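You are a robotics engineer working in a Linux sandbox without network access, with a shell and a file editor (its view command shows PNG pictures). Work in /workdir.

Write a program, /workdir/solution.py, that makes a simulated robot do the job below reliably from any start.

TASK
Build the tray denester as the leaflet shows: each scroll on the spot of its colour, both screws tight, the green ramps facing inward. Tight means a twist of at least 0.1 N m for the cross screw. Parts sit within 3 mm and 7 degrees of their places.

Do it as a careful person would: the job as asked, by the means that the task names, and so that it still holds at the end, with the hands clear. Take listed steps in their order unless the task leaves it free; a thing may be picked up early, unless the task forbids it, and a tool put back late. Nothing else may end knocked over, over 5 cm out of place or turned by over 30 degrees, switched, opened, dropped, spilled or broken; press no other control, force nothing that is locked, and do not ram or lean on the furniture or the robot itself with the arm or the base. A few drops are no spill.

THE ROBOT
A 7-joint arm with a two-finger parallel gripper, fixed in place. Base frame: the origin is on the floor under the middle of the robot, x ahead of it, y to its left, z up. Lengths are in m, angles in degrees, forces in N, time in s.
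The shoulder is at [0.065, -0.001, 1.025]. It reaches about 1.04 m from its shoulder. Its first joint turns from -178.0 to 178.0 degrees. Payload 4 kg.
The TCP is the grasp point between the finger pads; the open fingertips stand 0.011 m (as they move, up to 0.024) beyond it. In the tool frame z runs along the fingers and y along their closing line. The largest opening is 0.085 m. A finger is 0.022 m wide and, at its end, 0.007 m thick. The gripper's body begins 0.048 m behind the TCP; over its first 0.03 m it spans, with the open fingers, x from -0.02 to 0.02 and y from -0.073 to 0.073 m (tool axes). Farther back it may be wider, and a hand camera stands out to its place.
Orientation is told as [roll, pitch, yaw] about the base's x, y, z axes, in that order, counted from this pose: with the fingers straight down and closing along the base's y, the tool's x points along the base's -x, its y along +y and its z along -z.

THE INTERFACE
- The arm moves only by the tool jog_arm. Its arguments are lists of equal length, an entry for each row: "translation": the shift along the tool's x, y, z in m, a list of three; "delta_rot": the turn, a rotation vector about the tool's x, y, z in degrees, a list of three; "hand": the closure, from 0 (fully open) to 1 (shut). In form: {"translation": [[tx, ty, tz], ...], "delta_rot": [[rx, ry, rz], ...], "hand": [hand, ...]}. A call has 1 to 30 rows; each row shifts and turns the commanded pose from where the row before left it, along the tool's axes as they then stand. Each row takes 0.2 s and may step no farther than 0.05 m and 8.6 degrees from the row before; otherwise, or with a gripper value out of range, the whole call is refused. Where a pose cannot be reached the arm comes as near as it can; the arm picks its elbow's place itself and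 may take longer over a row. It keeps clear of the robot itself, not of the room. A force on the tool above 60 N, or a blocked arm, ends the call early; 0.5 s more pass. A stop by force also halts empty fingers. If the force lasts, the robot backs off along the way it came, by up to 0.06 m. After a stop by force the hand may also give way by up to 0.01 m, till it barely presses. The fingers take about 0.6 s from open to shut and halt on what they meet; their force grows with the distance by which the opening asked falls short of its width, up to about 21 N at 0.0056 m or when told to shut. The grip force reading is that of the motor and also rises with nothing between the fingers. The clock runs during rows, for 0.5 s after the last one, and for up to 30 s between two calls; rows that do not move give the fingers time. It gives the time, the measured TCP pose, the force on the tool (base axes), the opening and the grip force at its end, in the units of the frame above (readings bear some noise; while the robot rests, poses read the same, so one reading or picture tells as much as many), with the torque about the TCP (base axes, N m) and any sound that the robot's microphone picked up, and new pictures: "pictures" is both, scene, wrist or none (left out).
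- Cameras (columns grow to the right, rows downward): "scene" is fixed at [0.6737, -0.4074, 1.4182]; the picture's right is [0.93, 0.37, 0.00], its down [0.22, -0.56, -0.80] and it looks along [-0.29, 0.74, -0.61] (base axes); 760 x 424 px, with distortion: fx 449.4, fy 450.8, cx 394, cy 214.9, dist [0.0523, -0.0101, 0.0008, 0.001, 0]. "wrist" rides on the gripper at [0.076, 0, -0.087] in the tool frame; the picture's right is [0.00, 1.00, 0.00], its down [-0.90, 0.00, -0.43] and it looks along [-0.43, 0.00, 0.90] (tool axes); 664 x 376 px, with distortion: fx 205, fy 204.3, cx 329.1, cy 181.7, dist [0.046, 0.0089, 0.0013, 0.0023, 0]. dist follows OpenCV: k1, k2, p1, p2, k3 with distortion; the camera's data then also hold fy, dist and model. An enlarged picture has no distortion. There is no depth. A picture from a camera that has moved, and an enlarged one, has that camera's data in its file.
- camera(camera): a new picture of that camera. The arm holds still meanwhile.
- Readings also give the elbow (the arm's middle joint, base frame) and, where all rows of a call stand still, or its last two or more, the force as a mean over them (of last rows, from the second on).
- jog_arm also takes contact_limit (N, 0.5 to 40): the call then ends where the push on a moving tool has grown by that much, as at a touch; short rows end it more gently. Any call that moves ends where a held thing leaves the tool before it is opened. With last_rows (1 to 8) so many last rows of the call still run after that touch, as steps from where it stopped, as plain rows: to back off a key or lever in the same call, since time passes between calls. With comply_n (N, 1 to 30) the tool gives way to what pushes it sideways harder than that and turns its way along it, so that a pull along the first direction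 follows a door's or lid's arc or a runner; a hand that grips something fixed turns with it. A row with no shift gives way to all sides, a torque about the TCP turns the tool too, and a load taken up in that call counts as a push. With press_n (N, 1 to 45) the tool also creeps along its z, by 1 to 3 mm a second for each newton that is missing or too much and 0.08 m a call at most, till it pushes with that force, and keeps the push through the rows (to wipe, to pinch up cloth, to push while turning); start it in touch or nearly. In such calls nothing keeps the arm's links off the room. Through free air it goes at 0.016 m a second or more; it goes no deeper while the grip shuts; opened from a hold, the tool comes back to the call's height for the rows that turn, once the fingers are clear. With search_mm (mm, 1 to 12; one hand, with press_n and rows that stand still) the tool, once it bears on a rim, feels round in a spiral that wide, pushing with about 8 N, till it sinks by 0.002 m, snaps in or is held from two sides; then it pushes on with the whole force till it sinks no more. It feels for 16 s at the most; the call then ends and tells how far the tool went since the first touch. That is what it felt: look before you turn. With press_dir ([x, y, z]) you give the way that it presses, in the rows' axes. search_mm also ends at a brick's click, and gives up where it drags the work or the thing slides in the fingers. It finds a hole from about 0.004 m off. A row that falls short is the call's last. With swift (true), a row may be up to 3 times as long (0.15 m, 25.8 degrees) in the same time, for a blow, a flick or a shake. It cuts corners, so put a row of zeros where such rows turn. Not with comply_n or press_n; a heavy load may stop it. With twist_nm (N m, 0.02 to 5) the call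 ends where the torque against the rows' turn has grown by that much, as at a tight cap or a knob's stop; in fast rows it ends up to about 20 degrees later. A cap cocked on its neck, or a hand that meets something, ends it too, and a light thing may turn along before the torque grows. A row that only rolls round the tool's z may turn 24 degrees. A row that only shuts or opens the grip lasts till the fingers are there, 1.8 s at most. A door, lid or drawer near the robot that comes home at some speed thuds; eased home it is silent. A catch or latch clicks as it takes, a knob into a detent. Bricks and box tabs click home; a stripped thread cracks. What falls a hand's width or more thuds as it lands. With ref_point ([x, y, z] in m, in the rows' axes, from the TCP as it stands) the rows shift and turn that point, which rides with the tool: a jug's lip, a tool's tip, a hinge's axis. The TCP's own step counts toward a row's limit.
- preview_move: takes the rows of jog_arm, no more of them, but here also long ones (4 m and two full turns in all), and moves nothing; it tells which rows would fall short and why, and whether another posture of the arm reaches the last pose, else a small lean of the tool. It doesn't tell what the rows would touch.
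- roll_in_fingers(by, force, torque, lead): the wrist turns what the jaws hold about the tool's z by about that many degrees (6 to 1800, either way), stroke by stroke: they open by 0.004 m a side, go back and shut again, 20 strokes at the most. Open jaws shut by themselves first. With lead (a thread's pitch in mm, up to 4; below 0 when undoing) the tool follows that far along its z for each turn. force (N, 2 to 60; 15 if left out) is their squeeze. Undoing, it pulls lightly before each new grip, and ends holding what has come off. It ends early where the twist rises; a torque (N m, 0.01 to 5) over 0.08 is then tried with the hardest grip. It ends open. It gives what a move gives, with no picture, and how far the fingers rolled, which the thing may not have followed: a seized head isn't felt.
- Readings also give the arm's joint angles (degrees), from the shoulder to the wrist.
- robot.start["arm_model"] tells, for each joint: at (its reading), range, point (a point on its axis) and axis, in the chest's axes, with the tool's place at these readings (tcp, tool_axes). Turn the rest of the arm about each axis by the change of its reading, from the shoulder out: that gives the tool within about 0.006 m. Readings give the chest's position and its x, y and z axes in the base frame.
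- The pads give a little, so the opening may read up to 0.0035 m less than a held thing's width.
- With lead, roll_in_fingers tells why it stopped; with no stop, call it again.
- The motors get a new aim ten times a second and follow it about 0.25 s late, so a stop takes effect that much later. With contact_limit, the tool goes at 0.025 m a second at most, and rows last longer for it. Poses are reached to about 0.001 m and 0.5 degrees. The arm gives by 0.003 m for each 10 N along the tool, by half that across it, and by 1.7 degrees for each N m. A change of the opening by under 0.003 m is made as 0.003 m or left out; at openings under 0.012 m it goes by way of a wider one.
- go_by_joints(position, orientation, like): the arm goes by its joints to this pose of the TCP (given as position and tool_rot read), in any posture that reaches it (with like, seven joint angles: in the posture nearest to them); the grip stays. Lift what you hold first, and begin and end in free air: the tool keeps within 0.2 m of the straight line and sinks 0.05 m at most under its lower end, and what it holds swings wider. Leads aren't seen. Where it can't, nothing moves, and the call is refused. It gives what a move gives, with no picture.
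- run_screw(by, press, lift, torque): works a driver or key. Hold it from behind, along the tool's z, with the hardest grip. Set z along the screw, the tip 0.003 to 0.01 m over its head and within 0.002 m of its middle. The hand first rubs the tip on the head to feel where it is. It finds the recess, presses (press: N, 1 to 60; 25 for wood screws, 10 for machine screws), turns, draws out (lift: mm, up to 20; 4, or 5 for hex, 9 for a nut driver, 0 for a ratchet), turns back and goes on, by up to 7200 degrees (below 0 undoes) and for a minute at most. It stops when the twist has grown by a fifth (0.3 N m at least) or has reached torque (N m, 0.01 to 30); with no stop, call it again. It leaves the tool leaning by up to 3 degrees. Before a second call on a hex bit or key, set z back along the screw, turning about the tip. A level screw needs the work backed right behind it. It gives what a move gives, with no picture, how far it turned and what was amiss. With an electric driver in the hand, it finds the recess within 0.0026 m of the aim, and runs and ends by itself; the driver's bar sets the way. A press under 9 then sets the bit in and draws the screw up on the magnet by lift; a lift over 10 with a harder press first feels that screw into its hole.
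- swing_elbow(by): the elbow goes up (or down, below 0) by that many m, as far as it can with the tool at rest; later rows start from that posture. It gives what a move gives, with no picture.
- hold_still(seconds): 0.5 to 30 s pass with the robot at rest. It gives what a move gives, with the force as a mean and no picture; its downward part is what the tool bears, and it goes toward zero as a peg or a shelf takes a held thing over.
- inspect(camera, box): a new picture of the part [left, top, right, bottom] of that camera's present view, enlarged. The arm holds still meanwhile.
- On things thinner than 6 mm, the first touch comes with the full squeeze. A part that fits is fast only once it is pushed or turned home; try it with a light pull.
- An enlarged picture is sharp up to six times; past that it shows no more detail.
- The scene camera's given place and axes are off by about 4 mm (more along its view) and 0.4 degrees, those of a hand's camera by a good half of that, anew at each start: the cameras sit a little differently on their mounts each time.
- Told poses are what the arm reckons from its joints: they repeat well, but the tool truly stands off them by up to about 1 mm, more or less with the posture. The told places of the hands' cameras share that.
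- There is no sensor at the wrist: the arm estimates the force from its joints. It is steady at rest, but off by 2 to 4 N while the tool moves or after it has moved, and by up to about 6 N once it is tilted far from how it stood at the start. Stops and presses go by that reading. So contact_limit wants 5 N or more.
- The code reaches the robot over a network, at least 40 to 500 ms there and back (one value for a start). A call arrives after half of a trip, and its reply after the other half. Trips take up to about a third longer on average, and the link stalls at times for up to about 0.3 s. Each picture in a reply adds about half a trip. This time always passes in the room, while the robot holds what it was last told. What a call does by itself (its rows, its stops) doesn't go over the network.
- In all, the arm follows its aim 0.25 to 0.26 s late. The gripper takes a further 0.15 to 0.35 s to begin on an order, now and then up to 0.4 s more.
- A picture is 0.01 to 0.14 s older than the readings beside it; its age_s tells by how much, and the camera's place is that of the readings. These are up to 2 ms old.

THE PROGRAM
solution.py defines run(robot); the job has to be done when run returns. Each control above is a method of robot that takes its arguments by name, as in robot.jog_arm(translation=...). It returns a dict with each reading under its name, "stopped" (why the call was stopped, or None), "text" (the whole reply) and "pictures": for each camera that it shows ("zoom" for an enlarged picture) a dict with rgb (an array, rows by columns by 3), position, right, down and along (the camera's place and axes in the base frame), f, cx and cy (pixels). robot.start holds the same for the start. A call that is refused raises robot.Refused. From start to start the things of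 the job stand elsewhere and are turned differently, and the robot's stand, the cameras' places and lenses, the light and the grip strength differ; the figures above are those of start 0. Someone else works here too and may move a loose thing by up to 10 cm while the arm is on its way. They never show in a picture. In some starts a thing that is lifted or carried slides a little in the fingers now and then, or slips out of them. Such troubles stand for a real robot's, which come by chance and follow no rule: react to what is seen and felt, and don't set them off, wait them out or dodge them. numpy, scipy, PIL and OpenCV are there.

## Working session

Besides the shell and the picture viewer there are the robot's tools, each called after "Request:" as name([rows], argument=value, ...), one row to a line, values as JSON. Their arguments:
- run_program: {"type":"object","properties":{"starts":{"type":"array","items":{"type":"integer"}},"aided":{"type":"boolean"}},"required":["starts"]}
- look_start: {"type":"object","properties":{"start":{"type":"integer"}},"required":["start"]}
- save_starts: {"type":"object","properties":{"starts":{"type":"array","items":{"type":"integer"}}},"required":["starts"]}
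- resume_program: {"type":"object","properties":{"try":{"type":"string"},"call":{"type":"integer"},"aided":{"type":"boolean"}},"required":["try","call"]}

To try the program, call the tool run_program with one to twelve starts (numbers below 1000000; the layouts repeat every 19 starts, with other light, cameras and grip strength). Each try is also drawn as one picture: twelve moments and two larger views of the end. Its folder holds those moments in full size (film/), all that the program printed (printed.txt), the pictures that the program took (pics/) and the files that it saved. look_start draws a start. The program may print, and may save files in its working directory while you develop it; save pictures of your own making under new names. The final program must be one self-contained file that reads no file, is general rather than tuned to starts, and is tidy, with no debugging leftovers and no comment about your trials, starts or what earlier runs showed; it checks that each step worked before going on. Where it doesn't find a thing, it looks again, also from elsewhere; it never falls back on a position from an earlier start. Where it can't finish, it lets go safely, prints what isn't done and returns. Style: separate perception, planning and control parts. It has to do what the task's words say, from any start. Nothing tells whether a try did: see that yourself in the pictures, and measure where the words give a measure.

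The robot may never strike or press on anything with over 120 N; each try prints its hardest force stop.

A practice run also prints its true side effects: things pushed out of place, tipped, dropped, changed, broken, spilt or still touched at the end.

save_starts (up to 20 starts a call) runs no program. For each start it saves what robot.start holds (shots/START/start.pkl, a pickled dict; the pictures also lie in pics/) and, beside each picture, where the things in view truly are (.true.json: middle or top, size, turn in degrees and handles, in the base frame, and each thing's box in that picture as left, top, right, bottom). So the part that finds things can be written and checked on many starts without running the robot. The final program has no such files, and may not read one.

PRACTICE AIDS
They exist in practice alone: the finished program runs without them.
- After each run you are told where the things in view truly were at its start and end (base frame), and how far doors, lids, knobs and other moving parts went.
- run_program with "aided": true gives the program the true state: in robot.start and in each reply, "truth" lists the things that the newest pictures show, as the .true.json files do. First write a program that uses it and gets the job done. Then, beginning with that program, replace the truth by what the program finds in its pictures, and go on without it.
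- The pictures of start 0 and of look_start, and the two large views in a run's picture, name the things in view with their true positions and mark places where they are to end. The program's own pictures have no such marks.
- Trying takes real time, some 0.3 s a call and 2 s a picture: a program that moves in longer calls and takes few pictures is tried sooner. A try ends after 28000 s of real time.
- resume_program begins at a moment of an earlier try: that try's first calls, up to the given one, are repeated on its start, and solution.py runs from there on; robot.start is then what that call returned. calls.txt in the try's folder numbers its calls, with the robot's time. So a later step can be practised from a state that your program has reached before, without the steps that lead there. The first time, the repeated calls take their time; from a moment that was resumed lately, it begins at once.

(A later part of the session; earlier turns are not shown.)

```bash
cd /workdir && cat src/f_job.py
```

```text
# ======================================================================================
# The job
# ======================================================================================

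ATTEMPTS = 10
NUDGES = [at(), at()] + [at(yaw=yaw) @ at(x=far) @ at(yaw=-yaw)
                         for far, yaws in ((1.3, (0, 180, 90, 270)), (2.2, ROUND)) for yaw in yaws]
STROKE = 128.0  # the driver turns from this far to one side of the wrist's middle to the other
IN_HAND = (1.5, 0.7, 0.7, 0.01, 0.01, 0.7)  # how far a part may sit from where it was gripped
TIGHT = 0.25    # N m: the 0.1 that is asked for, and room for the arm's rough reading


class Scout:
    """Takes the hand round the bench and finds things."""

    def __init__(self, arm, workplace):
        self.arm, self.eyes, self.workplace = arm, Eyes(arm), workplace

    def travel(self, goal):
        """Takes the empty hand to a pose."""
        arm = self.arm
        if arm.contorted:
            arm.straighten()
        arm.go(Planner(self.workplace).way(arm.aim, goal, arm.roll, arm.opening))
        arm.lift_elbow()

    def bring(self, part, place, above):
        """Carries a held part to above a place, and sees before each leg of the way whether it has slid."""
        arm, legs = self.arm, None
        while legs != []:
            held = self.look_at_held(part, IN_HAND)[0] if part.firm else part.held
            slid = has_slid(part.held, held)
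            if slid or legs is None:
                part.held = held if slid else part.held
                planner, goal = Planner(self.workplace), place @ inverse(part.held)
                if slid and not planner.has_room(goal, arm.opening):
                    raise Trouble("it has slid in the fingers")
                legs = planner.low_way(arm.aim, raised(goal, above), arm.roll, arm.opening, part)
            if arm.follow(legs.pop(0), contact_limit=20):
                part.doubt += 15
                raise Trouble("it met something on its way")
        arm.lift_elbow()

    def stand_back(self, pose):
        """Goes to a pose to look from, or to above it if something stands there."""
        planner = Planner(self.workplace)
        self.travel(within_reach(planner.skimming([pose], hand_points(round(self.arm.opening)), 15)[0]))

    def find_base(self):
        """Finds the base and, from three sides of it, how the hand's camera sits."""
        arm, eyes = self.arm, self.eyes
        for place in self.base_places():
            self.travel(look_pose(place))
            for guess, _ in spot(eyes.wrist(), BASE_PATTERN, at(*place), 250, range(0, 180, 3))[:1]:
                if guess[:3, 1] @ (guess[:3, 3] - SHOULDER) < 0:
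                    guess = guess @ at(yaw=180)
                guess, views = raised(guess, PLATE_HEIGHT), []
                for yaw, height in ((0, 85), (0, 200), (-90, 140), (180, 200), (180, 85)):
                    arm.swing(within_reach(guess @ at(z=height, yaw=yaw) @ DOWN @ at(x=-35)))
                    views.append(eyes.wrist(BASE, guess, 12))
                try:
                    base, mount = calibrate(views, guess, eyes.mount)
                    base = raised(base, self.feel_post(base))
                except Trouble as trouble:
                    print(trouble)
                    continue
                self.workplace.base, eyes.mount = refine(views, base, mount, 0.01)
                return
        raise Trouble("the base wasn't found")

    def get_bearings(self):
        """Finds all that stands on the bench; the leaflet from before and after the hand has gone aside to a board."""
        workplace, first = self.workplace, self.eyes.scene()
        self.arm.lift_elbow()
        self.find_base()
        self.locate(workplace.stage)
        workplace.leaflet = find_leaflet([first, self.eyes.scene()], raised(workplace.base, -PLATE_HEIGHT))
        for holder in sorted(workplace.holders[1:], key=lambda holder: holder.shape is not FRAME):
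            with suppress(Trouble):
                self.locate(holder)

    def base_places(self):
        middle = at(*SHOULDER[:2], BENCH_HEIGHT)
        for guess, _ in spot(self.eyes.scene(), BASE_PATTERN, middle, 900, range(0, 180, 4), 5):
            yield guess[:3, 3]
        for yaw in (45, 0, 90, -45):
            yield (middle @ at(yaw=yaw) @ at(x=550))[:3, 3]

    def feel_post(self, base):
        """How much higher than thought the base is, by a touch on its near post."""
        touch = base @ at(*POST + FINGERTIP * UP, 180) @ DOWN
        self.arm.open_to(0)
        self.arm.move(raised(touch, 30))
        self.arm.settle(raised(touch, 14))
        height = self.arm.feel(raised(touch, -14), 6) - 14
        self.arm.rise(30)
        self.arm.open_to(85)
        if height < -12:
            raise Trouble("the base's post wasn't felt")
        return height

    def pattern_of(self, holder):
        """A holder's colours; those of a board include what still stands on it."""
        standing = [part for part in self.workplace.parts if part.holder is holder and part.at_rest]
        return holder.pattern + [(part.kind.colour, part.rest[2, 3] + 25, [(*part.rest[:2, 3], 12, 12, 1)])
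                                 for part in standing if holder.shape is BOARD and part.kind.colour]

    def likely_places(self, holder):
        """Where it was last seen, where the scene camera suggests, and then all along the bench."""
        bench = raised(self.workplace.base, -PLATE_HEIGHT)
        if holder.pose is not None:
            yield holder.pose[:3, 3]
        for guess, score in spot(self.eyes.scene(), self.pattern_of(holder), bench, 600, range(0, 360, 6), 4):
            if score > 0.4:
                yield guess[:3, 3]
        for y, x in product((30, -110, 170), (330, -330)):
            yield (bench @ at(x, y))[:3, 3]

    def locate(self, holder):
        """Looks where a holder lies now; tells whether that is a new place."""
        twins = [other.pose[:3, 3] for other in self.workplace.holders
                 if other is not holder and other.shape is holder.shape and other.pose is not None]
        for place in self.likely_places(holder):
            for _ in range(3):
                self.stand_back(look_pose(place))
                found = sight(self.eyes.wrist(), holder, self.pattern_of(holder), at(*place), 220)
                if found is None or any(length(found[:3, 3] - other) < 120 for other in twins):
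                    break
                off, place = length(found[:3, 3] - place), found[:3, 3]
                if off < 70:
                    moved = holder.pose is None or differ(holder.pose, found, (5, 5, 5, 2, 2, 2))
                    holder.pose = found if moved else holder.pose
                    return moved
        raise Trouble(f"the {holder.name} wasn't found")

    def look_at(self, kind, guess, play):
        """The pose of a part that should be near `guess`, or None if it isn't there."""
        view = self.eyes.wrist(kind.shape, guess, 12)
        level = guess @ inverse(DRIVER_LYING) if kind is DRIVERS else guess
        search = span(7, 1), span(7, 1), [0], [0], [0], span(4, 2) if play[5] > 1 else [0]
        pose, support = fit(view, kind.shape, guess, play, search, level)
        return pose if support > kind.clarity and has_colour(view, kind, pose) else None

    def look_at_held(self, part, play):
        """How a part sits in the hand, and the view, in which the part hides what lies behind it."""
        tool, shape = self.arm.pose, part.kind.whole
        view = self.eyes.wrist(shape, tool @ part.held, 18)
        pose, support = fit_held(view, part.kind, tool @ part.held, play)
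        held = inverse(tool) @ pose if support > 0.4 else part.held
        if support < part.shown * (0.7 if has_slid(part.held, held) else 0.5):
            part.firm = False
            raise Trouble("it has shifted in the fingers")
        part.shown = max(part.shown, support)
        view.screens = [(shape, tool @ held)]
        return held, view

    def seat_offset(self, view, part):
        """How far a part's seat shows from where it should be."""
        workplace = self.workplace
        if part.kind is SCREWS:
            landmark, expected = BAR, workplace.base @ at(*part.seat[:2, 3], POST[2])
        else:
            landmark, expected = BASE, workplace.base
            view.screens += [(other.kind.shape, workplace.pose_of(other)) for other in workplace.parts if other.placed]
        seen, support = fit(view, landmark, expected, (1, 1, 0.01, 0.01, 0.01, 0.01))
        return (seen[:2, 3] - expected[:2, 3]) * (support > 0.5)

    def look_at_tip(self, tip):
        """A view of the driver's tip over a bar, and its place in the tool's frame, or None if it isn't near `tip`."""
        guess = self.arm.pose @ at(*tip) @ DOWN
        view = self.eyes.wrist(BIT, guess, 22)
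        search = span(14, 0.5), span(2, 0.5), [0], [0], [0], [0]
        pose, support = fit(view, BIT, guess, (2, 1, 0.01, 0.01, 0.01, 0.01), search)
        return view, (inverse(self.arm.pose) @ pose)[:3, 3] if support > 0.6 else None

    def survey(self, part, point, shown, radius):
        """Looks at a disc of radius `shown` from three sides for a part whose middle is within `radius` of it.

        Gives the views and what they suggest, the likeliest first.
        """
        workplace, views = self.workplace, []
        for pose in survey_poses(point):
            self.stand_back(pose)
            views.append(self.eyes.wrist(Shape(marks=[circle(0, 0, 0, shown, 10)]), at(*point), 0))
        relief = workplace.relief(part.holder if part.kind is FRAMES else None)
        return views, recognise(views, part.kind, point, radius, relief, workplace.niches(part))

    def search(self, part):
        """The pose of a part that isn't where it belongs: looks round where it was last, then farther off."""
        kind, workplace = part.kind, self.workplace
        self.arm.open_to(85)
        for holder in workplace.holders:
            if holder.shape is BOARD or holder.pose is None:
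                with suppress(Trouble):
                    self.locate(holder)
        radius, size = min(45 * (1 + kind.astray.cell), 140), length(np.ptp(kind.whole.surface, axis=0)) / 2
        doubtful = []
        for point in search_points(part.last_near, radius):
            guesses = [pose for merit, pose in self.survey(part, point, radius, radius)[1] if merit > 0.4]
            middles = [carry(pose, kind.whole.middle[None])[0] for pose in guesses]
            for k in thinned(middles, 30)[:2] if middles else ():
                views, found = self.survey(part, middles[k], size + 25, 20 + 0.4 * size)
                for merit, pose in found[:1]:
                    if kind in SCROLLS.values() and pose[2, 2] > 0.9:
                        pose = with_spin(views, kind, pose)
                    misses = sum(length(middles[k] - miss) < 15 + size / 2 for miss in part.misses)
                    doubtful.append((merit - 0.1 * misses, pose))
                    if doubtful[-1][0] > 0.6:
                        return pose
        merit, pose = max(doubtful, key=lambda pair: pair[0], default=(0, None))
        if merit < 0.42:
            raise Lost(f"the {kind.name} wasn't found")
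        return pose

    def find(self, part):
        if not part.at_rest:
            return part.kind.astray.righted(self.search(part))
        self.arm.open_to(part.kind.width + APPROACH_GAP)
        self.locate(part.holder)
        return self.workplace.pose_of(part)


class Job:
    """Handles the parts and the driver."""

    def __init__(self, robot):
        self.arm, self.workplace = Arm(robot), Workplace()
        self.scout = Scout(self.arm, self.workplace)
        self.loose = [part for part in self.workplace.parts if part.kind is SCREWS]
        self.chances = 0  # after how many more troubles what is held may stay in the hand

    # ---- Taking and setting down

    def grasp(self, part, grip, way_out=()):
        """Comes down on a part from above it, takes it, draws it along a way if there is one, and lifts it off."""
        arm, pose = self.arm, grip.tool @ grip.held
        part.last_near = carry(pose, part.kind.whole.middle[None])[0]
        self.workplace.failed.append(grip.tool)
        arm.settle(raised(grip.tool, 36))
        if arm.feel(grip.tool, 10) > 3:
            raise Trouble("the fingers met something on their way down")
        if not arm.close_on(grip.width):
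            part.misses.append(part.last_near)
            arm.open_to(grip.opening)
            raise Trouble("the fingers didn't close on it")
        self.workplace.failed.pop()
        part.held, part.firm, part.shown, part.last_near = inverse(arm.pose) @ pose, True, 0.0, None
        self.chances = 2
        if way_out:
            arm.follow(way_out, contact_limit=15)
        arm.rise(CLEARANCE + 1 + part.kind.astray.hole)

    def pick(self, part, pose):
        """Takes a part that stands upright, after a last look at it; tells whether there is a grip for that."""
        kind, planner = part.kind, Planner(self.workplace, part)
        grip = planner.driver_grip(pose) if kind is DRIVERS else planner.upright_grip(part, pose)
        if grip is None:
            return False
        self.arm.open_to(grip.opening)
        self.scout.travel(within_reach(raised(grip.tool, HOVER)))
        seen, at_rest = self.scout.look_at(kind, pose, kind.play), part.at_rest
        if seen is None and at_rest:
            part.last_near = carry(pose, kind.whole.middle[None])[0]
            if self.scout.locate(part.holder):
                part.last_near = None
            raise Trouble("it isn't where it was")
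        if at_rest:
            part.rest = inverse(part.holder.pose) @ seen
        if seen is not None:
            grip.tool = seen @ inverse(grip.held)
        self.grasp(part, grip)
        return True

    def lower_into(self, part, place, depth, seat):
        """Carries a held part over a place and feels it in by `depth`; `seat` tells whether that is its seat."""
        arm, scout = self.arm, self.scout
        nudges = NUDGES[:2] + [at(yaw=yaw) for yaw in (7, -7) if part.kind in SCROLLS.values()] + NUDGES[2:]
        scout.bring(part, place, depth + CLEARANCE)
        for nudge in nudges[:8] if seat else nudges:
            held, view = scout.look_at_held(part, IN_HAND if seat else (0.7, 0.7, 0.7, 0.01, 2, 0.5))
            slid, part.held = has_slid(part.held, held), held
            goal = at(*scout.seat_offset(view, part) if seat else ()) @ place @ nudge @ inverse(held)
            if slid:
                if not Planner(self.workplace).has_room(goal, arm.opening):
                    raise Trouble("it has slid in the fingers")
                arm.rise(max(goal[2, 3] + depth + CLEARANCE - arm.aim[2, 3], 0))
            arm.settle(raised(goal, depth + 4))
            if arm.feel(raised(goal, -3), 8) < 5:
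                return
            arm.move(raised(goal, depth + CLEARANCE), 6)
        self.workplace.failed.append(goal)
        raise Trouble("it doesn't go in")

    def set_down(self, part, place):
        """Carries a held part over a place and lowers it till it rests there."""
        self.scout.bring(part, place, CLEARANCE + 3)
        self.arm.feel(raised(place @ inverse(part.held), -6 if part.firm else -45), 6)

    def release(self, part):
        """Opens the hand and takes it off; till it is seen, the part is only known to be near."""
        arm = self.arm
        part.last_near, part.held = carry(arm.pose @ part.held, part.kind.whole.middle[None])[0], None
        arm.open_to((arm.load or part.kind.width) + RELEASE_GAP)
        if abs(arm.aim[2, 1]) > 0.4:
            arm.move(arm.aim @ at(z=-30), 6)
        arm.rise(55, 10)

    def put_back(self, part):
        """Takes a held part back to its holder, and into its hole there if it is known how it is held."""
        astray, arm = part.kind.astray, self.arm
        above, here = astray.fall if part.firm else astray.hole, (arm.pose @ part.held)[:3, 3]
        homes = [(cost + 0.05 * length(home[:3, 3] - here), home) for cost, home in self.workplace.homes(part)]
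        slack = 10 if part.kind is DRIVERS else 4
        home, _ = Planner(self.workplace).setting(Grip(None, part.held, arm.load, None), homes, above, slack)
        if home is None:
            raise Trouble("it can't go back to its holder as it is held")
        if astray.hole and part.firm:
            self.lower_into(part, raised(home, above), astray.hole - above, False)
            self.release(part)
            part.rest, part.last_near = inverse(part.holder.pose) @ home, None
        else:
            self.set_down(part, raised(home, above))
            self.release(part)

    def retrieve(self, part, pose):
        """Takes a stray part back to its holder, or else moves it to where it can be taken better."""
        arm, planner = self.arm, Planner(self.workplace, part)
        part.last_near = carry(pose, part.kind.whole.middle[None])[0]
        grip, laid = planner.retrieval(part, pose)
        if grip is None:
            self.drag(part, planner.dragging(part, pose))
            return
        arm.open_to(grip.opening)
        self.scout.travel(within_reach(raised(grip.tool, 45)))
        self.grasp(part, grip, planner.freeing(part, grip))
        if laid is None:
            self.put_back(part)
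        else:
            self.set_down(part, laid)
            self.release(part)

    def drag(self, part, poses):
        """Draws a part into the open under the shut fingertips."""
        if poses is None:
            part.misses.append(part.last_near)
            raise Trouble("the fingers can't get at it")
        arm, (start, end) = self.arm, poses
        self.workplace.failed.append(start)
        arm.open_to(0)
        self.scout.travel(within_reach(raised(start, 30)))
        pressing = arm.feel(raised(start, -5), 6) - 7.5
        arm.follow([raised(start, pressing)], loaded=True)
        arm.follow(route(arm.aim, raised(end, pressing), 3), loaded=True, contact_limit=15)
        arm.rise(40)

    def recover(self, part):
        """Gets the hand clear after a trouble. What it still holds is kept, to be put back, or lowered and let go."""
        arm = self.arm
        arm.pause()
        holds = part.held is not None and arm.closure == 1 and arm.opening > 2.5
        if holds and self.chances > 0:
            self.chances -= 1
            if not (arm.load and part.firm):
                part.held, part.firm, arm.load = sunk(part, arm.pose, arm.opening), False, arm.opening
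            arm.rise(CLEARANCE)
            return
        arm.load = None
        if part.held is not None:
            part.last_near, part.held = carry(arm.pose @ part.held, part.kind.whole.middle[None])[0], None
        if holds:
            arm.feel(raised(arm.aim, BENCH_HEIGHT + FINGERTIP - arm.aim[2, 3]), 6)
            arm.open_to(arm.opening + APPROACH_GAP)
        arm.rise(40)

    def persist(self, part, step):
        """Repeats a step with a part till the step tells that it is done."""
        troubled = False
        for _ in range(ATTEMPTS):
            try:
                if troubled:
                    self.recover(part)
                troubled = False
                if step(part):
                    return
            except Trouble as trouble:
                print(f"The {part.kind.name}: {trouble}.")
                troubled = True
        self.chances = 0
        self.recover(part)
        raise Lost(f"the {part.kind.name} gave too much trouble")

    # ---- The parts

    def sits(self, part, pose):
        """Whether a part at this pose is in its seat."""
        off = inverse(self.workplace.base @ part.seat) @ pose
        turned = min(abs(wrapped(yaw_of(off) - spin)) for spin in part.kind.spins)
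        return (length(off[:2, 3]) < 3 and -7 < off[2, 3] < 3 and angle_between(off[:3, 2], UP) < 6
                and (part.kind.astray.round or turned < 6))

    def fit_part(self, part):
        """One go at bringing a part to its seat; tells whether it is seen there."""
        kind, workplace, scout = part.kind, self.workplace, self.scout
        if part.held is not None:
            self.put_back(part)
            return False
        pose = scout.find(part)
        if not self.sits(part, pose):
            if not self.pick(part, pose):
                self.retrieve(part, pose)
                return False
            seat, _ = Planner(workplace).seating(part, part.held)
            if seat is None:
                raise Trouble("its seat is out of reach as it is held")
            self.lower_into(part, seat, kind.depth, True)
            if kind is SCREWS:
                self.arm.roll_in(1620)
                seat = raised(seat, -3)
            self.release(part)
            pose = scout.look_at(kind, seat, np.maximum(kind.play, (0, 0, 2, 0, 0, 0)))
        if pose is None or not self.sits(part, pose):
            raise Trouble("it doesn't show in its seat")
        part.placed, part.last_near = True, None
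        return True

    # ---- The driver

    def swing_driver(self, driver, slant):
        """Swings the driver between the pads to a slant."""
        arm, base = self.arm, self.workplace.base
        if abs(slant_of(driver.held)) > 30:
            self.scout.bring(driver, pivot_poses(base, driver.held, slant)[0] @ driver.held, 0)
        above, beside, *swing = pivot_poses(base, driver.held, slant)
        arm.swing(above)
        arm.settle(beside, 10)
        arm.move(swing[0], 5)
        arm.load = DRIVER_WIDTH  # the handle isn't quite round, and may roll between the pads from here on
        arm.follow(swing[1:])
        driver.held, driver.shown = swung(driver.held, slant), 0.0
        arm.rise(62, 15)

    def gauge(self, driver, screw):
        """Touches the bar beside a screw to note where the driver's tip is; gives the screw's foot on the bar."""
        arm, base, tip = self.arm, self.workplace.base, driver.held[:3, 3]
        frame = driving_frame(carry(base, np.array([[18, screw.seat[1, 3], BAR_TOP]]))[0], yaw_of(base), tip)
        arm.swing(driving_pose(frame, tip, 14))
        _, seen = self.scout.look_at_tip(tip)
        tip = tip if seen is None else seen
        arm.settle(driving_pose(frame, tip, 12))
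        view, tip = self.scout.look_at_tip(tip + (arm.feel(driving_pose(frame, tip, -10), 6) - 10) * UP)
        arm.rise(14)
        if tip is None:
            raise Trouble("its tip doesn't show where it should")
        driver.held = with_tip(driver.held, tip)
        seat = raised(base @ screw.seat, -3.5)
        head, support = fit(view, SCREW, seat, (1, 1, 0.01, 0.01, 0.01, 0.01),
                            (span(3, 0.5), span(3, 0.5), [0], [0], [0], [0]))
        return np.r_[(head if support > 0.6 else seat)[:2, 3], frame[2, 3]]

    def drive(self, foot, tip):
        """One stroke of the driver; tells whether the screw is tight after it."""
        arm = self.arm
        frame = driving_frame(foot, bearing(foot - SHOULDER) - 180, tip)
        arm.swing(driving_pose(frame, tip, 12, STROKE))
        arm.settle(driving_pose(frame, tip, 12, STROKE))
        pressing = arm.feel(driving_pose(frame, tip, -4, STROKE), 6) - 9
        arm.follow([driving_pose(frame, tip, pressing, STROKE)], loaded=True)
        stopped = arm.follow([driving_pose(frame, tip, pressing - (STROKE - yaw) / 360, yaw)
                              for yaw in np.linspace(STROKE, -STROKE, 31)[1:]], loaded=True, twist_nm=0.3)
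        yaw = yaw_of(inverse(frame) @ arm.pose @ DOWN)
        felt = self.resistance(lambda more: driving_pose(frame, tip, pressing - 0.7, yaw - more)) if stopped else 0
        arm.move(raised(arm.aim, 12 - pressing), 3)
        return felt > TIGHT

    def resistance(self, pose_at):
        """The twist with which a screw resists; `pose_at` gives the hand's pose for so many degrees more.

        The arm's reading has an offset, which shows once the driver is eased off within its play.
        """
        twists = []
        for more in range(0, 31, 6):
            twists.append(self.arm.twist_at(pose_at(more)))
            if twists[-1] - twists[0] > 2.4 * TIGHT:
                break
        return np.mean(twists[-2:]) - np.mean([self.arm.twist_at(pose_at(more - less)) for less in (3, 5, 7)])

    def tighten(self, driver, screw):
        for _ in range(4):
            foot = self.gauge(driver, screw)
            if any(self.drive(foot, driver.held[:3, 3]) for _ in range(3)):
                self.loose.remove(screw)
                return

    def lies_home(self, driver, pose):
        home = driver.holder.pose @ DRIVER_LYING
        off = np.diff(carry(np.array([home, pose]), DRIVER.middle[None]), axis=0)
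        return length(off) < 40 and angle_between(home[:3, 2], pose[:3, 2]) < 15 and pose[2, 3] < BENCH_HEIGHT + 15

    def use_driver(self, driver):
        """One go at tightening the screws and laying the driver back; tells whether all that is done."""
        if driver.held is None:
            pose = self.scout.find(driver)
            if not self.loose and self.lies_home(driver, pose):
                driver.last_near = None
                return True
            if not (self.loose and self.pick(driver, pose)):
                driver.rest = Planner(self.workplace, driver).roomy_rest(driver)
                self.retrieve(driver, pose)
                return False
            self.swing_driver(driver, 0)
            for screw in list(self.loose):
                self.tighten(driver, screw)
        if driver.firm and abs(slant_of(driver.held)) < 30:
            slant, driver.rest = Planner(self.workplace).driver_return(driver)
            self.swing_driver(driver, slant)
        self.put_back(driver)
        if self.scout.look_at(DRIVERS, self.workplace.pose_of(driver), DRIVERS.play) is None:
            return False
        driver.last_near = None
        return not self.loose

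    def tighten_screws(self):
        try:
            self.persist(self.workplace.driver, self.use_driver)
        except Lost:
            if self.loose:
                raise
            print("The driver isn't back in its place.")

    def build(self):
        self.scout.get_bearings()
        for part in self.workplace.parts:
            if part.kind is GUIDES and self.loose:
                self.tighten_screws()
            self.persist(part, self.fit_part)
        self.scout.stand_back(look_pose(self.workplace.base[:3, 3]))


def run(robot):
    job = Job(robot)
    try:
        job.build()
    except (Trouble, Lost) as trouble:
        missing = [part.kind.name for part in job.workplace.parts if not part.placed]
        print(f"Not finished: {trouble}. Not in place: {', '.join(missing) or 'nothing'}. "
              f"Screws not tight: {len(job.loose)}.")
```

```bash
cd /workdir && cat src/d_planning.py
```

```text
# ======================================================================================
# Planning
# ======================================================================================

SHOULDER = np.array([60.0, 0.0, 1025.0])
UPPER_ARM, FOREARM = 420.8, 314.3
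WRIST = 309.0          # from the TCP back to the wrist's middle
REACH = 728.0          # from the shoulder to the wrist's middle
EASY_REACH = 716.0
CLEAR_HEIGHT = BENCH_HEIGHT + 214
HOVER = 70.0
CLEARANCE = 7.0        # a part is carried this low, so that a slip does it no harm
APPROACH_GAP = 13.0    # how much wider than a part the fingers come down
NARROW_GAP = 6.0       # the same where there is little room
RELEASE_GAP = 9.0
NEVER = 1000.0         # the cost of what can't be done


def wrist_of(tool):
    return tool[:3, 3] - WRIST * tool[:3, 2] - SHOULDER


def stretch(tool):
    x, y, z = wrist_of(tool)
    return np.hypot(np.hypot(x, y) - 5, z)


def lean_and_heading(tool):
    """A hand's orientation as a turn about the upright, followed by a lean about a level axis."""
    lean = unit(np.cross(-UP, tool[:3, 2])) * angle_between(-UP, tool[:3, 2])
    return lean, yaw_of(inverse(turn(*lean)) @ tool @ DOWN)


def roll_of(tool):
    """About where the last joint stands."""
    return wrapped(180 - bearing(wrist_of(tool)) + lean_and_heading(tool)[1])


def wrist_joints(tool):
    """How far the last three joints are turned, with the elbow straight up."""
    wrist = wrist_of(tool)
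    side, far = unit(np.cross(UP, wrist)), length(wrist)
    drop = np.arccos(np.clip((far ** 2 + FOREARM ** 2 - UPPER_ARM ** 2) / (2 * far * FOREARM), -1, 1))
    forearm = np.cos(drop) * unit(wrist) + np.sin(drop) * np.cross(side, unit(wrist))
    hinge = np.cross(forearm, tool[:3, 2])
    return angle_between(side, hinge), angle_between(forearm, tool[:3, 2]), angle_between(hinge, -tool[:3, 1])


def strain(tool, rise, may_flip):
    """How awkward it is for the arm to come down by `rise` to a pose; a nearly straight wrist may flip over there."""
    near, far = sorted((stretch(tool), stretch(raised(tool, rise))))
    swivel, bend, roll = wrist_joints(tool)
    if may_flip and swivel > 95 and bend < 60:
        swivel, roll = 95, 180 - roll
    roll = max(roll, abs(roll_of(tool)))
    excess = np.maximum([2 * (far - EASY_REACH), 4 * (330 - near), roll - 125, swivel - 65, bend - 105, 35 - bend], 0)
    beyond = far > REACH or near < 312 or roll > 165 or bend > 116 or swivel > 95
    return 0.5 * excess.sum() + 0.03 * roll + NEVER * beyond


def within_reach(tool):
    """The pose, drawn toward the robot as far as it has to be."""
    x, y, z = wrist_of(tool)
    excess = np.hypot(x, y) - 5 - np.sqrt(max(REACH ** 2 - z ** 2, 0))
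    return at(*-max(excess, 0) * unit(np.array([x, y]))) @ tool


def route(start, goal, step, roll=None):
    """Poses on the straight way to a goal. With `roll`, where the last joint stands, it turns as that joint can."""
    (lean_0, heading_0), (lean_1, heading_1) = lean_and_heading(start), lean_and_heading(goal)
    rough = 0 if roll is None else roll_of(goal) - roll + wrapped(bearing(wrist_of(goal)) - bearing(wrist_of(start)))
    sweep = rough + wrapped(heading_1 - heading_0 - rough)
    shift = goal[:3, 3] - start[:3, 3]
    count = int(max(length(shift) / step, np.hypot(length(lean_1 - lean_0), sweep) / 7.5)) + 1
    return [at(*start[:3, 3] + share * shift) @ turn(*lean_0 + share * (lean_1 - lean_0))
            @ at(yaw=heading_0 + share * sweep) @ DOWN for share in np.arange(1, count + 1) / count]


def joined(corners, step):
    """Poses within reach on the straight ways from each corner to the next."""
    return [within_reach(pose) for a, b in zip(corners, corners[1:]) for pose in route(a, b, step)]


def share_turned(points, ends, stretch_turned):
    """How much of its turn a thing has made at points between two ends; it turns on a stretch (0 to 1) of the way."""
    behind, ahead = (length(points[:, :2] - end[:2], axis=1) + 1e-6 for end in ends)
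    return np.interp(behind / (behind + ahead), stretch_turned, (0, 1))


def has_slid(before, after):
    """Whether a part sits clearly otherwise in the fingers than before."""
    return differ(inverse(after) @ at(z=14), inverse(before) @ at(z=14), (2.5, 2.5, 2, 4, 4, 4))


def sunk(part, tool, opening):
    """How low a part that has given way may hang in the fingers; the frame swings down once they are on its faces."""
    pose, pads = tool @ part.held, (tool @ at(z=14))[:3, 3]
    if part.kind is FRAMES and part.firm and opening < 15:
        aside = tool[:3, 1] * np.sign(part.held[1, 3])
        pose = turned_about(pads, 90 * np.cross(UP, aside), pose)
    return inverse(tool) @ raised(pose, -20)


def look_pose(point, distance=330.0):
    """A pose from which the hand's camera has a point well in view, leaning only if it is far."""
    outward = at(*point, bearing(point - SHOULDER) + 180) @ DOWN
    for lean in range(0, 41, 5):
        tool = outward @ turn(y=lean) @ at(-25, 0, 87 - distance)
        if stretch(tool) < EASY_REACH:
            break
    return within_reach(tool)


def home_posture(tool):
    """A pose high up and near the robot on a hand's side of it, and the arm's usual joint angles there."""
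    side = bearing(tool[:3, 3] - SHOULDER)
    return at(*SHOULDER, side) @ at(440, 0, 50, 180) @ DOWN, [side, 20, 0, 85, 0, 75, 0]


def survey_poses(point):
    """Poses from which the hand's camera sees a point from three sides."""
    above = at(*point[:2], max(CLEAR_HEIGHT, point[2] + 100), bearing(point - SHOULDER) + 180)
    return [above @ at(yaw=yaw) @ DOWN @ at(x=60) for yaw in (-115, 0, 115)]


def search_points(point, radius):
    """A point, and points round it that are far enough from the robot, for views of this radius."""
    point = np.r_[point[:2], BENCH_HEIGHT + 30]
    ring = [point + 1.6 * radius * at(yaw=bearing(point - SHOULDER) + yaw)[:3, 0]
            for yaw in (0, 60, -60, 120, -120, 180)]
    return [point] + [other for other in ring if length((other - SHOULDER)[:2]) > 300]


def easiest(options, burden):
    """The one of (cost, option) pairs that costs least with its burden, and that sum."""
    best, least = None, NEVER
    for cost, option in sorted(options, key=lambda pair: pair[0]):
        if cost < least:
            cost += burden(option)
            if cost < least:
                best, least = option, cost
    return best, least


def slant_of(held):
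    """By how much the held driver points aside from the fingers, away from the hand's camera."""
    return np.degrees(np.arctan2(held[0, 2], -held[2, 2]))


def pivot_of(held):
    """The point of the held driver's axis that lies between the pads."""
    tip, axis = held[:3, 3], held[:3, 2]
    return tip + axis * ((13 * UP - tip) @ axis)


def swung(held, slant):
    """How the held driver sits once it is swung between the pads to a slant."""
    return turned_about(pivot_of(held), (0, slant_of(held) - slant, 0), held)


def with_tip(held, tip):
    """How the held driver sits if it has swung and slid between the pads till its tip is at this point."""
    x, _, z = tip - pivot_of(held)
    return rigid(swung(held, np.degrees(np.arctan2(-x, z)))[:3, :3], tip)


def pivot_poses(base, held, slant):
    """The hand's poses that swing the driver between the pads to a slant, its tip against a slot's wall.

    The first two lead down into the base's opening and the last one leads off the wall.
    """
    pivot = pivot_of(held)
    side, arm_length = np.sign(slant_of(held) - slant), length(pivot - held[:3, 3]) - 7

    def pose(angle, back=0.0):
        tip_way = turn(y=-angle / 3)[:3, :3] @ -UP
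        point = np.array([side * (SLOT_WALL - 3 - back), 0, 8]) - arm_length * tip_way
        return base @ at(*point) @ DOWN @ turn(y=2 * angle / 3) @ at(*-pivot)

    angles = np.linspace(slant_of(held), slant, 3 + int(abs(slant_of(held) - slant) / 4))
    return [raised(pose(angles[0], 20), 55), pose(angles[0], 20)] + [pose(a) for a in angles] + [pose(slant, 12)]


def driving_frame(point, yaw, tip):
    """A frame at a point whose z leads up to the wrist: upright, or leaning just enough to reach."""
    outward = unit((point - SHOULDER) * [1, 1, 0])
    for lean in np.arange(0, 6, 0.5):
        frame = at(*point) @ turn(*lean * np.cross(outward, UP)) @ at(yaw=yaw)
        if stretch(driving_pose(frame, tip, 14)) < REACH - 3:
            break
    return frame


def driving_pose(frame, tip, height, yaw=0.0):
    """The hand's pose with both its wrist and the driver's tip on the z axis of a frame."""
    aligned = turn(*np.degrees(np.cross(unit(tip + WRIST * UP), UP)))
    return frame @ at(z=height, yaw=yaw) @ DOWN @ aligned @ at(*-tip)


class Workplace:
    """What is known of where things are."""

    def __init__(self):
        self.base = self.leaflet = None
        self.parts, self.driver = parts_list(), driver_part()
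        self.holders = list(dict.fromkeys(part.holder for part in self.parts + [self.driver]))
        self.stage = self.holders[0]  # the flat board, on which parts are laid to be gripped anew
        self.failed = []              # the hand's poses at which something went wrong

    def pose_of(self, part):
        return self.base @ part.seat if part.placed else part.holder.pose @ part.rest

    def relief(self, *left_out):
        holders = [holder for holder in self.holders if holder.pose is not None]
        parts = [part for part in self.parts + [self.driver] if part.placed or part.at_rest and part.holder in holders]
        bodies = [(shape, pose) for shape, pose in ((BASE, self.base), (LEAFLET, self.leaflet)) if pose is not None]
        bodies += [(holder.body, holder.pose) for holder in holders if holder.body and holder not in left_out]
        bodies += [(part.kind.whole, self.pose_of(part)) for part in parts if part not in left_out]
        return Relief(bodies, BENCH_HEIGHT)

    def niches(self, part):
        """The poses in which a part reaches into other things: the empty seats and holes for its kind."""
        like = [other for other in self.parts if other.kind is part.kind]
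        depths = (0, -2.5, -5) if part.kind is SCREWS else (0,)
        return ([raised(self.base @ other.seat, depth) for other in like if not other.placed for depth in depths]
                + [other.holder.pose @ other.rest for other in like if not other.at_rest])

    def homes(self, part):
        """The poses, with costs, in which a part can go back into its holder or into a like part's empty place."""
        places = [other.rest for other in self.parts + [self.driver] if other.kind is part.kind and not other.at_rest]
        lies = [(0.03 * abs(way), at(yaw=way)) for way in part.kind.astray.ways]
        if part.kind is FRAMES and not part.firm:
            lies += [(0.5 * tilt, at(yaw=way) @ FRAME.resting(turn(*tilt * axis)))
                     for way, tilt, axis in product((0, 180), (25, 40, 55), np.r_[np.eye(3)[:2], -np.eye(3)[:2]])]
        return [(cost, part.holder.pose @ place @ lie) for place, (cost, lie) in product(places, lies)]


@dataclass(eq=False)
class Grip:
    """The hand at `tool` closes from `opening` to `width` on a part, which then sits in it as `held`."""
    tool: np.ndarray
    held: np.ndarray
    width: float
    opening: float


class Planner:
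    """Chooses grips and ways among the things of a workplace, as they stand."""

    def __init__(self, workplace, *left_out):
        self.workplace, self.relief = workplace, workplace.relief(*left_out)

    def way(self, start, goal, roll, opening):
        """Poses on the way of the empty hand, high up."""
        track = [start] + route(start, goal, 30, roll)
        poses = self.skimming(track, hand_points(round(opening)), 15, CLEAR_HEIGHT - FINGERTIP)
        return joined([start, poses[0]] + poses + [poses[-1], goal], 45)

    def low_way(self, start, goal, roll, opening, part):
        """The legs of the way on which a held part has the least far to fall; each climb ends a leg."""
        body = carry(part.held, part.kind.whole.surface)
        points, middle = np.vstack([hand_points(round(opening)), body]), body.mean(0)
        points -= 0.03 * length(np.cross(points, start[2, :3]), axis=1)[:, None] * start[2, :3]  # what juts out droops
        ends = carry(np.array([start, goal]), middle[None])[:, 0]
        turns = [start] + route(start, goal, length((goal - start)[:3, 3]) / 200 + 1e-3, roll)
        turns = np.array([rigid(pose[:3, :3], -pose[:3, :3] @ middle) for pose in turns])
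        options = [(*self.valley(ends, turns, stretch_turned, points, body), stretch_turned)
                   for stretch_turned in ((0, 1), (0.45, 1), (0, 0.55))]
        _, path, stretch_turned = min(options, key=lambda option: option[0] + 300 * (1 - np.ptp(option[2])))
        passed = np.r_[0, np.cumsum(length(np.diff(path, axis=0), axis=1) + 1e-6)]
        swing = sum(length(untwist(inverse(a) @ b)[3:]) for a, b in zip(turns, turns[1:]))
        marks = np.linspace(0, passed[-1], 2 + int(max(passed[-1] / 7, swing / 4)))
        places = np.column_stack([np.interp(marks, passed, column) for column in path.T])
        shares = np.sort(share_turned(places, ends, stretch_turned)) if passed[-1] > 60 else marks / marks[-1]
        poses = [at(*place, BENCH_HEIGHT) @ turns[round(share * (len(turns) - 1))]
                 for place, share in zip(places, shares)]
        poses = self.skimming(poses, points, CLEARANCE + part.doubt)
        rises = np.r_[99, np.diff(carry(np.array(poses), middle[None])[:, 0, 2]), 99]
        legs, last = [[]], start
        for k, pose in enumerate(poses + [goal]):
            if k % 2 == 0 or k >= len(poses) or abs(rises[k:k + 2]).max() > 1.5:
                legs[-1], last = legs[-1] + joined([last, pose], 20), pose
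            if 4 < k < len(poses) - 4 and rises[k] > 5 and rises[k + 1:k + 4].max() < 5:
                legs.append([])
        return legs

    def valley(self, ends, turns, stretch_turned, points, body):
        """The path in x and y of a carried body's middle that keeps it lowest over what is under it, with its cost.

        `points` are those of the hand and the body; `turns` bring them about that middle along a stretch of the way.
        """
        low, high = ends.min(0) - 130, ends.max(0) + 130
        cells = np.array(list(product(np.arange(low[0], high[0], 10), np.arange(low[1], high[1], 10), [0.0])))
        stages, prices = np.round(12 * share_turned(cells, ends, stretch_turned)), np.zeros(len(cells))
        for stage in np.unique(stages):
            chosen, pose = stages == stage, turns[round(stage / 12 * (len(turns) - 1))]
            places, around, under = cells[chosen][:, None], carry(pose, points[::2]), carry(pose, some(body, 60))
            heights = (self.relief.height(places + around, 12) - around[:, 2]).max(1) + CLEARANCE
            ground = self.relief.height(places + under)
            fall = heights + under[:, 2].min() - ground.mean(1) + ground.std(1)
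            cells[chosen, 2] = heights
            far = length(cells[chosen] + wrist_of(pose), axis=1)
            prices[chosen] = 1 + np.minimum(fall / 12, 4.5) ** 2 + 30 * ((far > REACH) | (far < 340))
        inward = carry(inverse(self.workplace.base), cells)[:, 1]
        toward_edge = np.maximum(np.ptp(body, axis=0)[:2].max() / 2 - 120 - inward, 0)
        first, last = cKDTree(cells[:, :2]).query(ends[:, :2])[1]
        cost, path = cheapest_path(cells, prices + (toward_edge / 25) ** 2, first, last, 15)
        path = np.vstack([ends[:1], path[1:-1], ends[1:]])[:, :2]
        path = np.pad(path, ((6, 6), (0, 0)), "reflect", reflect_type="odd")
        return cost, gaussian_filter1d(path, 1.3, axis=0)[6:-6]

    def skimming(self, poses, points, clearance, floor=0.0):
        """Poses, raised till points of the tool's frame pass over the relief by a clearance, and over a floor."""
        heights = np.array([pose[2, 3] for pose in poses])
        for _ in range(2):
            moved = [within_reach(raised(pose, height - pose[2, 3])) for pose, height in zip(poses, heights)]
            heights += [max(clearance - self.relief.headroom(there, 8), floor - there[:, 2].min(), 0)
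                        for there in carry(np.array(moved), points)]
        heights = grey_closing(maximum_filter1d(heights, 3), 3)
        return [raised(pose, height - pose[2, 3]) for pose, height in zip(poses, heights)]

    def lack(self, tool, *openings):
        """By how much the hand has to be raised from a pose to touch nothing."""
        rooms = [self.relief.headroom(carry(tool, hand_points(round(opening))), 2) for opening in openings]
        return max(0, 1.5 - min(rooms))

    def has_room(self, tool, opening):
        """Whether the hand can get to a pose and open there."""
        return strain(tool, 20, True) < NEVER and self.lack(tool, opening, opening + RELEASE_GAP) < 4

    def burden(self, tool, rise, opening, may_flip=False):
        """How awkward, how cramped and how doubtful it is for the hand to come down by `rise` to a pose."""
        cost = strain(tool, rise, may_flip)
        if cost >= NEVER:
            return cost
        near = self.relief.points[length(self.relief.points - tool[:3, 3], axis=1) < 220]
        gap = min(hand_gap(carry(inverse(raised(tool, height)), near), opening).min(initial=99)
                  for height in (0, 15, 30, 50, 70))
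        failures = sum(length(untwist(inverse(tool) @ other)) < 20 for other in self.workplace.failed)
        return cost + 4 * max(5 - gap, 0) + 30 * failures

    def seating(self, part, held):
        """The easiest of the poses in which a held part fits its seat, and its burden."""
        kind, seat = part.kind, self.workplace.base @ part.seat
        return easiest([(0, seat @ at(yaw=spin)) for spin in kind.spins],
                       lambda pose: self.burden(pose @ inverse(held), kind.depth + 15, kind.width + RELEASE_GAP))

    def upright_grip(self, part, pose):
        """The grip that is easiest both for taking a part that stands upright and for seating it, or None."""
        kind, options = part.kind, []
        for (hand, cost), gap in product(kind.grips, (APPROACH_GAP, NARROW_GAP)):
            lack = self.lack(pose @ hand, kind.width + gap, kind.width)
            tool = raised(pose @ hand, lack)
            if lack < kind.astray.shallower and angle_between(pose[:3, 2], UP) < 8:
                options.append((cost + 2 * lack + 3 * (APPROACH_GAP - gap),
                                Grip(tool, inverse(tool) @ pose, kind.width, kind.width + gap)))
        return easiest(options, lambda grip: self.burden(grip.tool, HOVER, grip.opening)
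                       + self.seating(part, grip.held)[1])[0]

    def driver_grip(self, pose):
        """A grip across the handle of the lying driver, with the hand's camera over its butt, or None."""
        opening, options, ground = DRIVER_WIDTH + APPROACH_GAP, [], pose @ inverse(DRIVER_LYING)
        if ground[2, 3] > BENCH_HEIGHT + 6 or angle_between(ground[:3, 2], UP) > 8:
            return None
        tips = np.array([(11 * i, (opening / 2 + 7) * j, 23.3) for i, j in CORNERS])
        for roll, pitch in product(span(21, 3), span(24, 6)):
            hand = at(z=16.2) @ DOWN @ turn(x=roll) @ turn(y=pitch)
            pad = max(10, (2.5 - carry(hand, tips)[:, 2].min()) / -hand[2, 2])
            tool = ground @ hand @ at(z=-pad)
            if pad < 19 and self.lack(tool, opening) < 3:
                grip = Grip(tool, inverse(tool) @ pose, DRIVER_WIDTH, opening)
                options.append((0.3 * np.hypot(roll, pitch) + pad, grip))
        return easiest(options, lambda grip: self.burden(grip.tool, 40, opening))[0]

    def driver_rests(self, driver):
        """The poses on and just beside its spot in which the driver lies free, each after how far it is shifted."""
        shifts = sorted((shift for shift in product(span(28, 7), repeat=2) if length(shift) < 30), key=length)
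        rests = [(length(shift), at(*shift) @ DRIVER_LYING) for shift in shifts]
        return [(far, rest) for far, rest in rests
                if not far or self.relief.headroom(carry(driver.holder.pose @ rest, DRIVER.surface), 5) > -2]

    def roomy_rest(self, driver):
        """The nearest of those poses at which the hand has room to spare for gripping the driver."""
        for _, rest in self.driver_rests(driver):
            spares = [at(*spare * unit((rest - DRIVER_LYING)[:2, 3])) for spare in (0, -7)]
            if all(self.driver_grip(driver.holder.pose @ spare @ rest) for spare in spares):
                return rest
        return DRIVER_LYING

    def driver_return(self, driver):
        """The slant to swing the held driver to and the pose to lay it in, whichever are easiest."""
        def burden(option):
            grip = Grip(None, swung(driver.held, option[0]), DRIVER_WIDTH, None)
            return self.setting(grip, [(0, driver.holder.pose @ option[1])], 0, 4)[1]

        options = [(0.3 * abs(lean) + 2 * far, (90 + lean, rest))
                   for lean, (far, rest) in product(span(24, 4), self.driver_rests(driver))]
        return easiest(options, burden)[0] or (90, driver.rest)

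    def loose_grips(self, kind, pose, pinches, rolls=(0,)):
        """The grips, with costs, that the hand has room for on a part in any pose.

        They close along a line that is off level by one of `rolls`; the pads turn the part to it.
        """
        found, pose = [], kind.astray.righted(pose)
        for (frame, width, pinch_cost), roll in product(pinches, rolls):
            point, line = (pose @ frame)[:3, 3], (pose @ frame)[:3, 1]
            tilt, across = 90 - angle_between(line, UP) - roll, unit(np.cross(UP, line))
            taken = turned_about(point, tilt * across, pose)
            if kind.astray.round and pose[2, 2] < 0.7:
                taken = taken @ at(yaw=yaw_of(frame))
            body, upright = carry(taken, kind.whole.surface[::3]), at(*point) @ turn(*-roll * across)
            ways = product((APPROACH_GAP, NARROW_GAP), (-90, 90), span(63, 9), span(10.5, 3.5))
            for gap, side, pitch, shift in ways if abs(tilt) < 35 else ():
                opening = width + gap + (0 if kind.astray.round else 0.3) * abs(tilt)
                tool = upright @ at(yaw=bearing(line) + side) @ at(x=shift) @ DOWN @ turn(y=pitch) @ at(z=-12)
                tool = raised(tool, max(self.lack(tool, opening, width) - 1, 0))
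                x, _, z = carry(inverse(tool), point[None])[0]
                bite = min(11 - abs(x), 23.3 - z)
                if bite >= 2 and hand_gap(carry(inverse(tool), body), 85).min() > 2:
                    cost = 0.3 * (abs(tilt) + abs(roll)) + APPROACH_GAP - gap + 0.005 * pitch ** 2 + 40 / bite
                    grip = Grip(tool, inverse(tool) @ taken, width, opening)
                    found.append((pinch_cost + cost + self.burden(tool, 40, opening), grip))
        return [(cost, grip) for cost, grip in found if cost < NEVER]

    def setting(self, grip, goals, above, slack=0.0):
        """The easiest of the goals over which, by `above`, a gripped part can be let go, and its burden.

        With `slack`, the hand may come that much nearer to things than is planned for.
        """
        def burden(goal):
            tool, opening = raised(goal, above) @ inverse(grip.held), grip.width + RELEASE_GAP
            lean = angle_between(tool[:3, 2], -UP)
            if lean > 66 + slack or stretch(tool) > REACH or self.lack(raised(tool, slack), opening, grip.width) > 0.5:
                return NEVER
            return 0.005 * lean ** 2 + self.burden(tool, 40, opening, True)

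        return easiest(goals, burden)

    def homing(self, part, grips):
        """The easiest of the grips with which a part goes back to its holder, and that burden."""
        homes, above = self.workplace.homes(part), part.kind.astray.fall
        upright = [(cost, grip) for cost, grip in grips
                   if angle_between((homes[0][1] @ inverse(grip.held))[:3, 2], -UP) < 66]
        return easiest(upright, lambda grip: self.setting(grip, homes, above)[1])

    def layings(self, part):
        """The poses, with costs, in which a part can lie on the flat board to be gripped anew."""
        kind, board, found = part.kind, self.workplace.stage.pose, []
        for (rank, lie), x, y, yaw in product(enumerate(kind.astray.lays), (99, 33, -33), (-35, 20), range(0, 360, 30)):
            pose = board @ at(x, y, 20, yaw) @ kind.whole.resting(lie)
            if self.relief.headroom(carry(pose, kind.whole.surface), 12) > -1:
                found.append((10 * rank + 0.05 * abs(x) + 0.1 * abs(y) + 15 * abs(pose[:3, 2] @ board[:3, 1]), pose))
        return found

    def retrieval(self, part, pose):
        """How to take a stray part, and the pose in which to lay it down if that grip can't take it home."""
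        kind = part.kind
        grips = self.loose_grips(kind, pose, kind.astray.pinches, span(20, 10) if kind is DRIVERS else (0,))
        grips = grips or self.loose_grips(kind, pose, kind.astray.pinches, (-8, 8, -16, 16))
        grip, _ = self.homing(part, grips)
        if grip is not None:
            return grip, None
        layings = self.layings(part)
        for _ in range(8):
            grip, _ = easiest(grips, lambda grip: self.setting(grip, layings, 0, 3)[1])
            if grip is None:
                break
            goal, _ = self.setting(grip, layings, 0, 3)
            if self.homing(part, self.loose_grips(kind, goal, kind.astray.pinches[:2]))[0] is not None:
                return grip, goal
            layings = [(cost, other) for cost, other in layings if not np.allclose(other[:3, :3], goal[:3, :3])]
        return None, None

    def freeing(self, part, grip):
        """Poses of the hand that draw a gripped part out from under the base's plate, if it reaches in there."""
        body = carry(grip.held, part.kind.whole.surface[::2])
        if self.relief.headroom(carry(grip.tool, body)) < -8:
            moves = product(span(80, 8), span(80, 8), (1, 14, 28), span(45, 15))
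            for *shift, yaw in sorted(moves, key=length):
                goal = at(*shift) @ turned_about(grip.tool[:3, 3], (0, 0, yaw), grip.tool)
                if self.relief.headroom(carry(goal, body), 3) > -2 and stretch(goal) < REACH:
                    way = route(grip.tool, goal, 3)
                    if all(self.relief.admits(carry(pose, body), 4) and self.lack(pose, grip.width) < 1
                           for pose in way):
                        return way
        return []

    def dragging(self, part, pose):
        """Where the shut fingers press on a part that they can't grip, and where they draw it to, or None."""
        body = carry(pose, part.kind.whole.surface)
        top, axis = body[body[:, 2] > body[:, 2].max() - 2].mean(0), pose[:3, np.argmax(part.kind.astray.extent)]
        options = []
        for way, yaw in product(range(0, 360, 30), ROUND):
            toward = at(yaw=way)[:3, 0]
            tool = at(*top + 3 * toward + FINGERTIP * UP, yaw) @ DOWN
            end = at(*30 * toward) @ tool
            if min(self.relief.headroom(body + far * toward) for far in (10, 20, 30)) > -3:
                there = body + 30 * toward
                crowding = np.mean(self.relief.height(there, 20) > there[:, 2] + 2)
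                cost = 60 * crowding + 15 * abs(axis @ toward) - 10 * toward @ self.workplace.base[:3, 1]
                options.append((30 + cost + NEVER * (self.lack(tool, 0) + self.lack(end, 0) > 0), (tool, end)))
        return easiest(options, lambda option: self.burden(option[0], 40, 0))[0]
```

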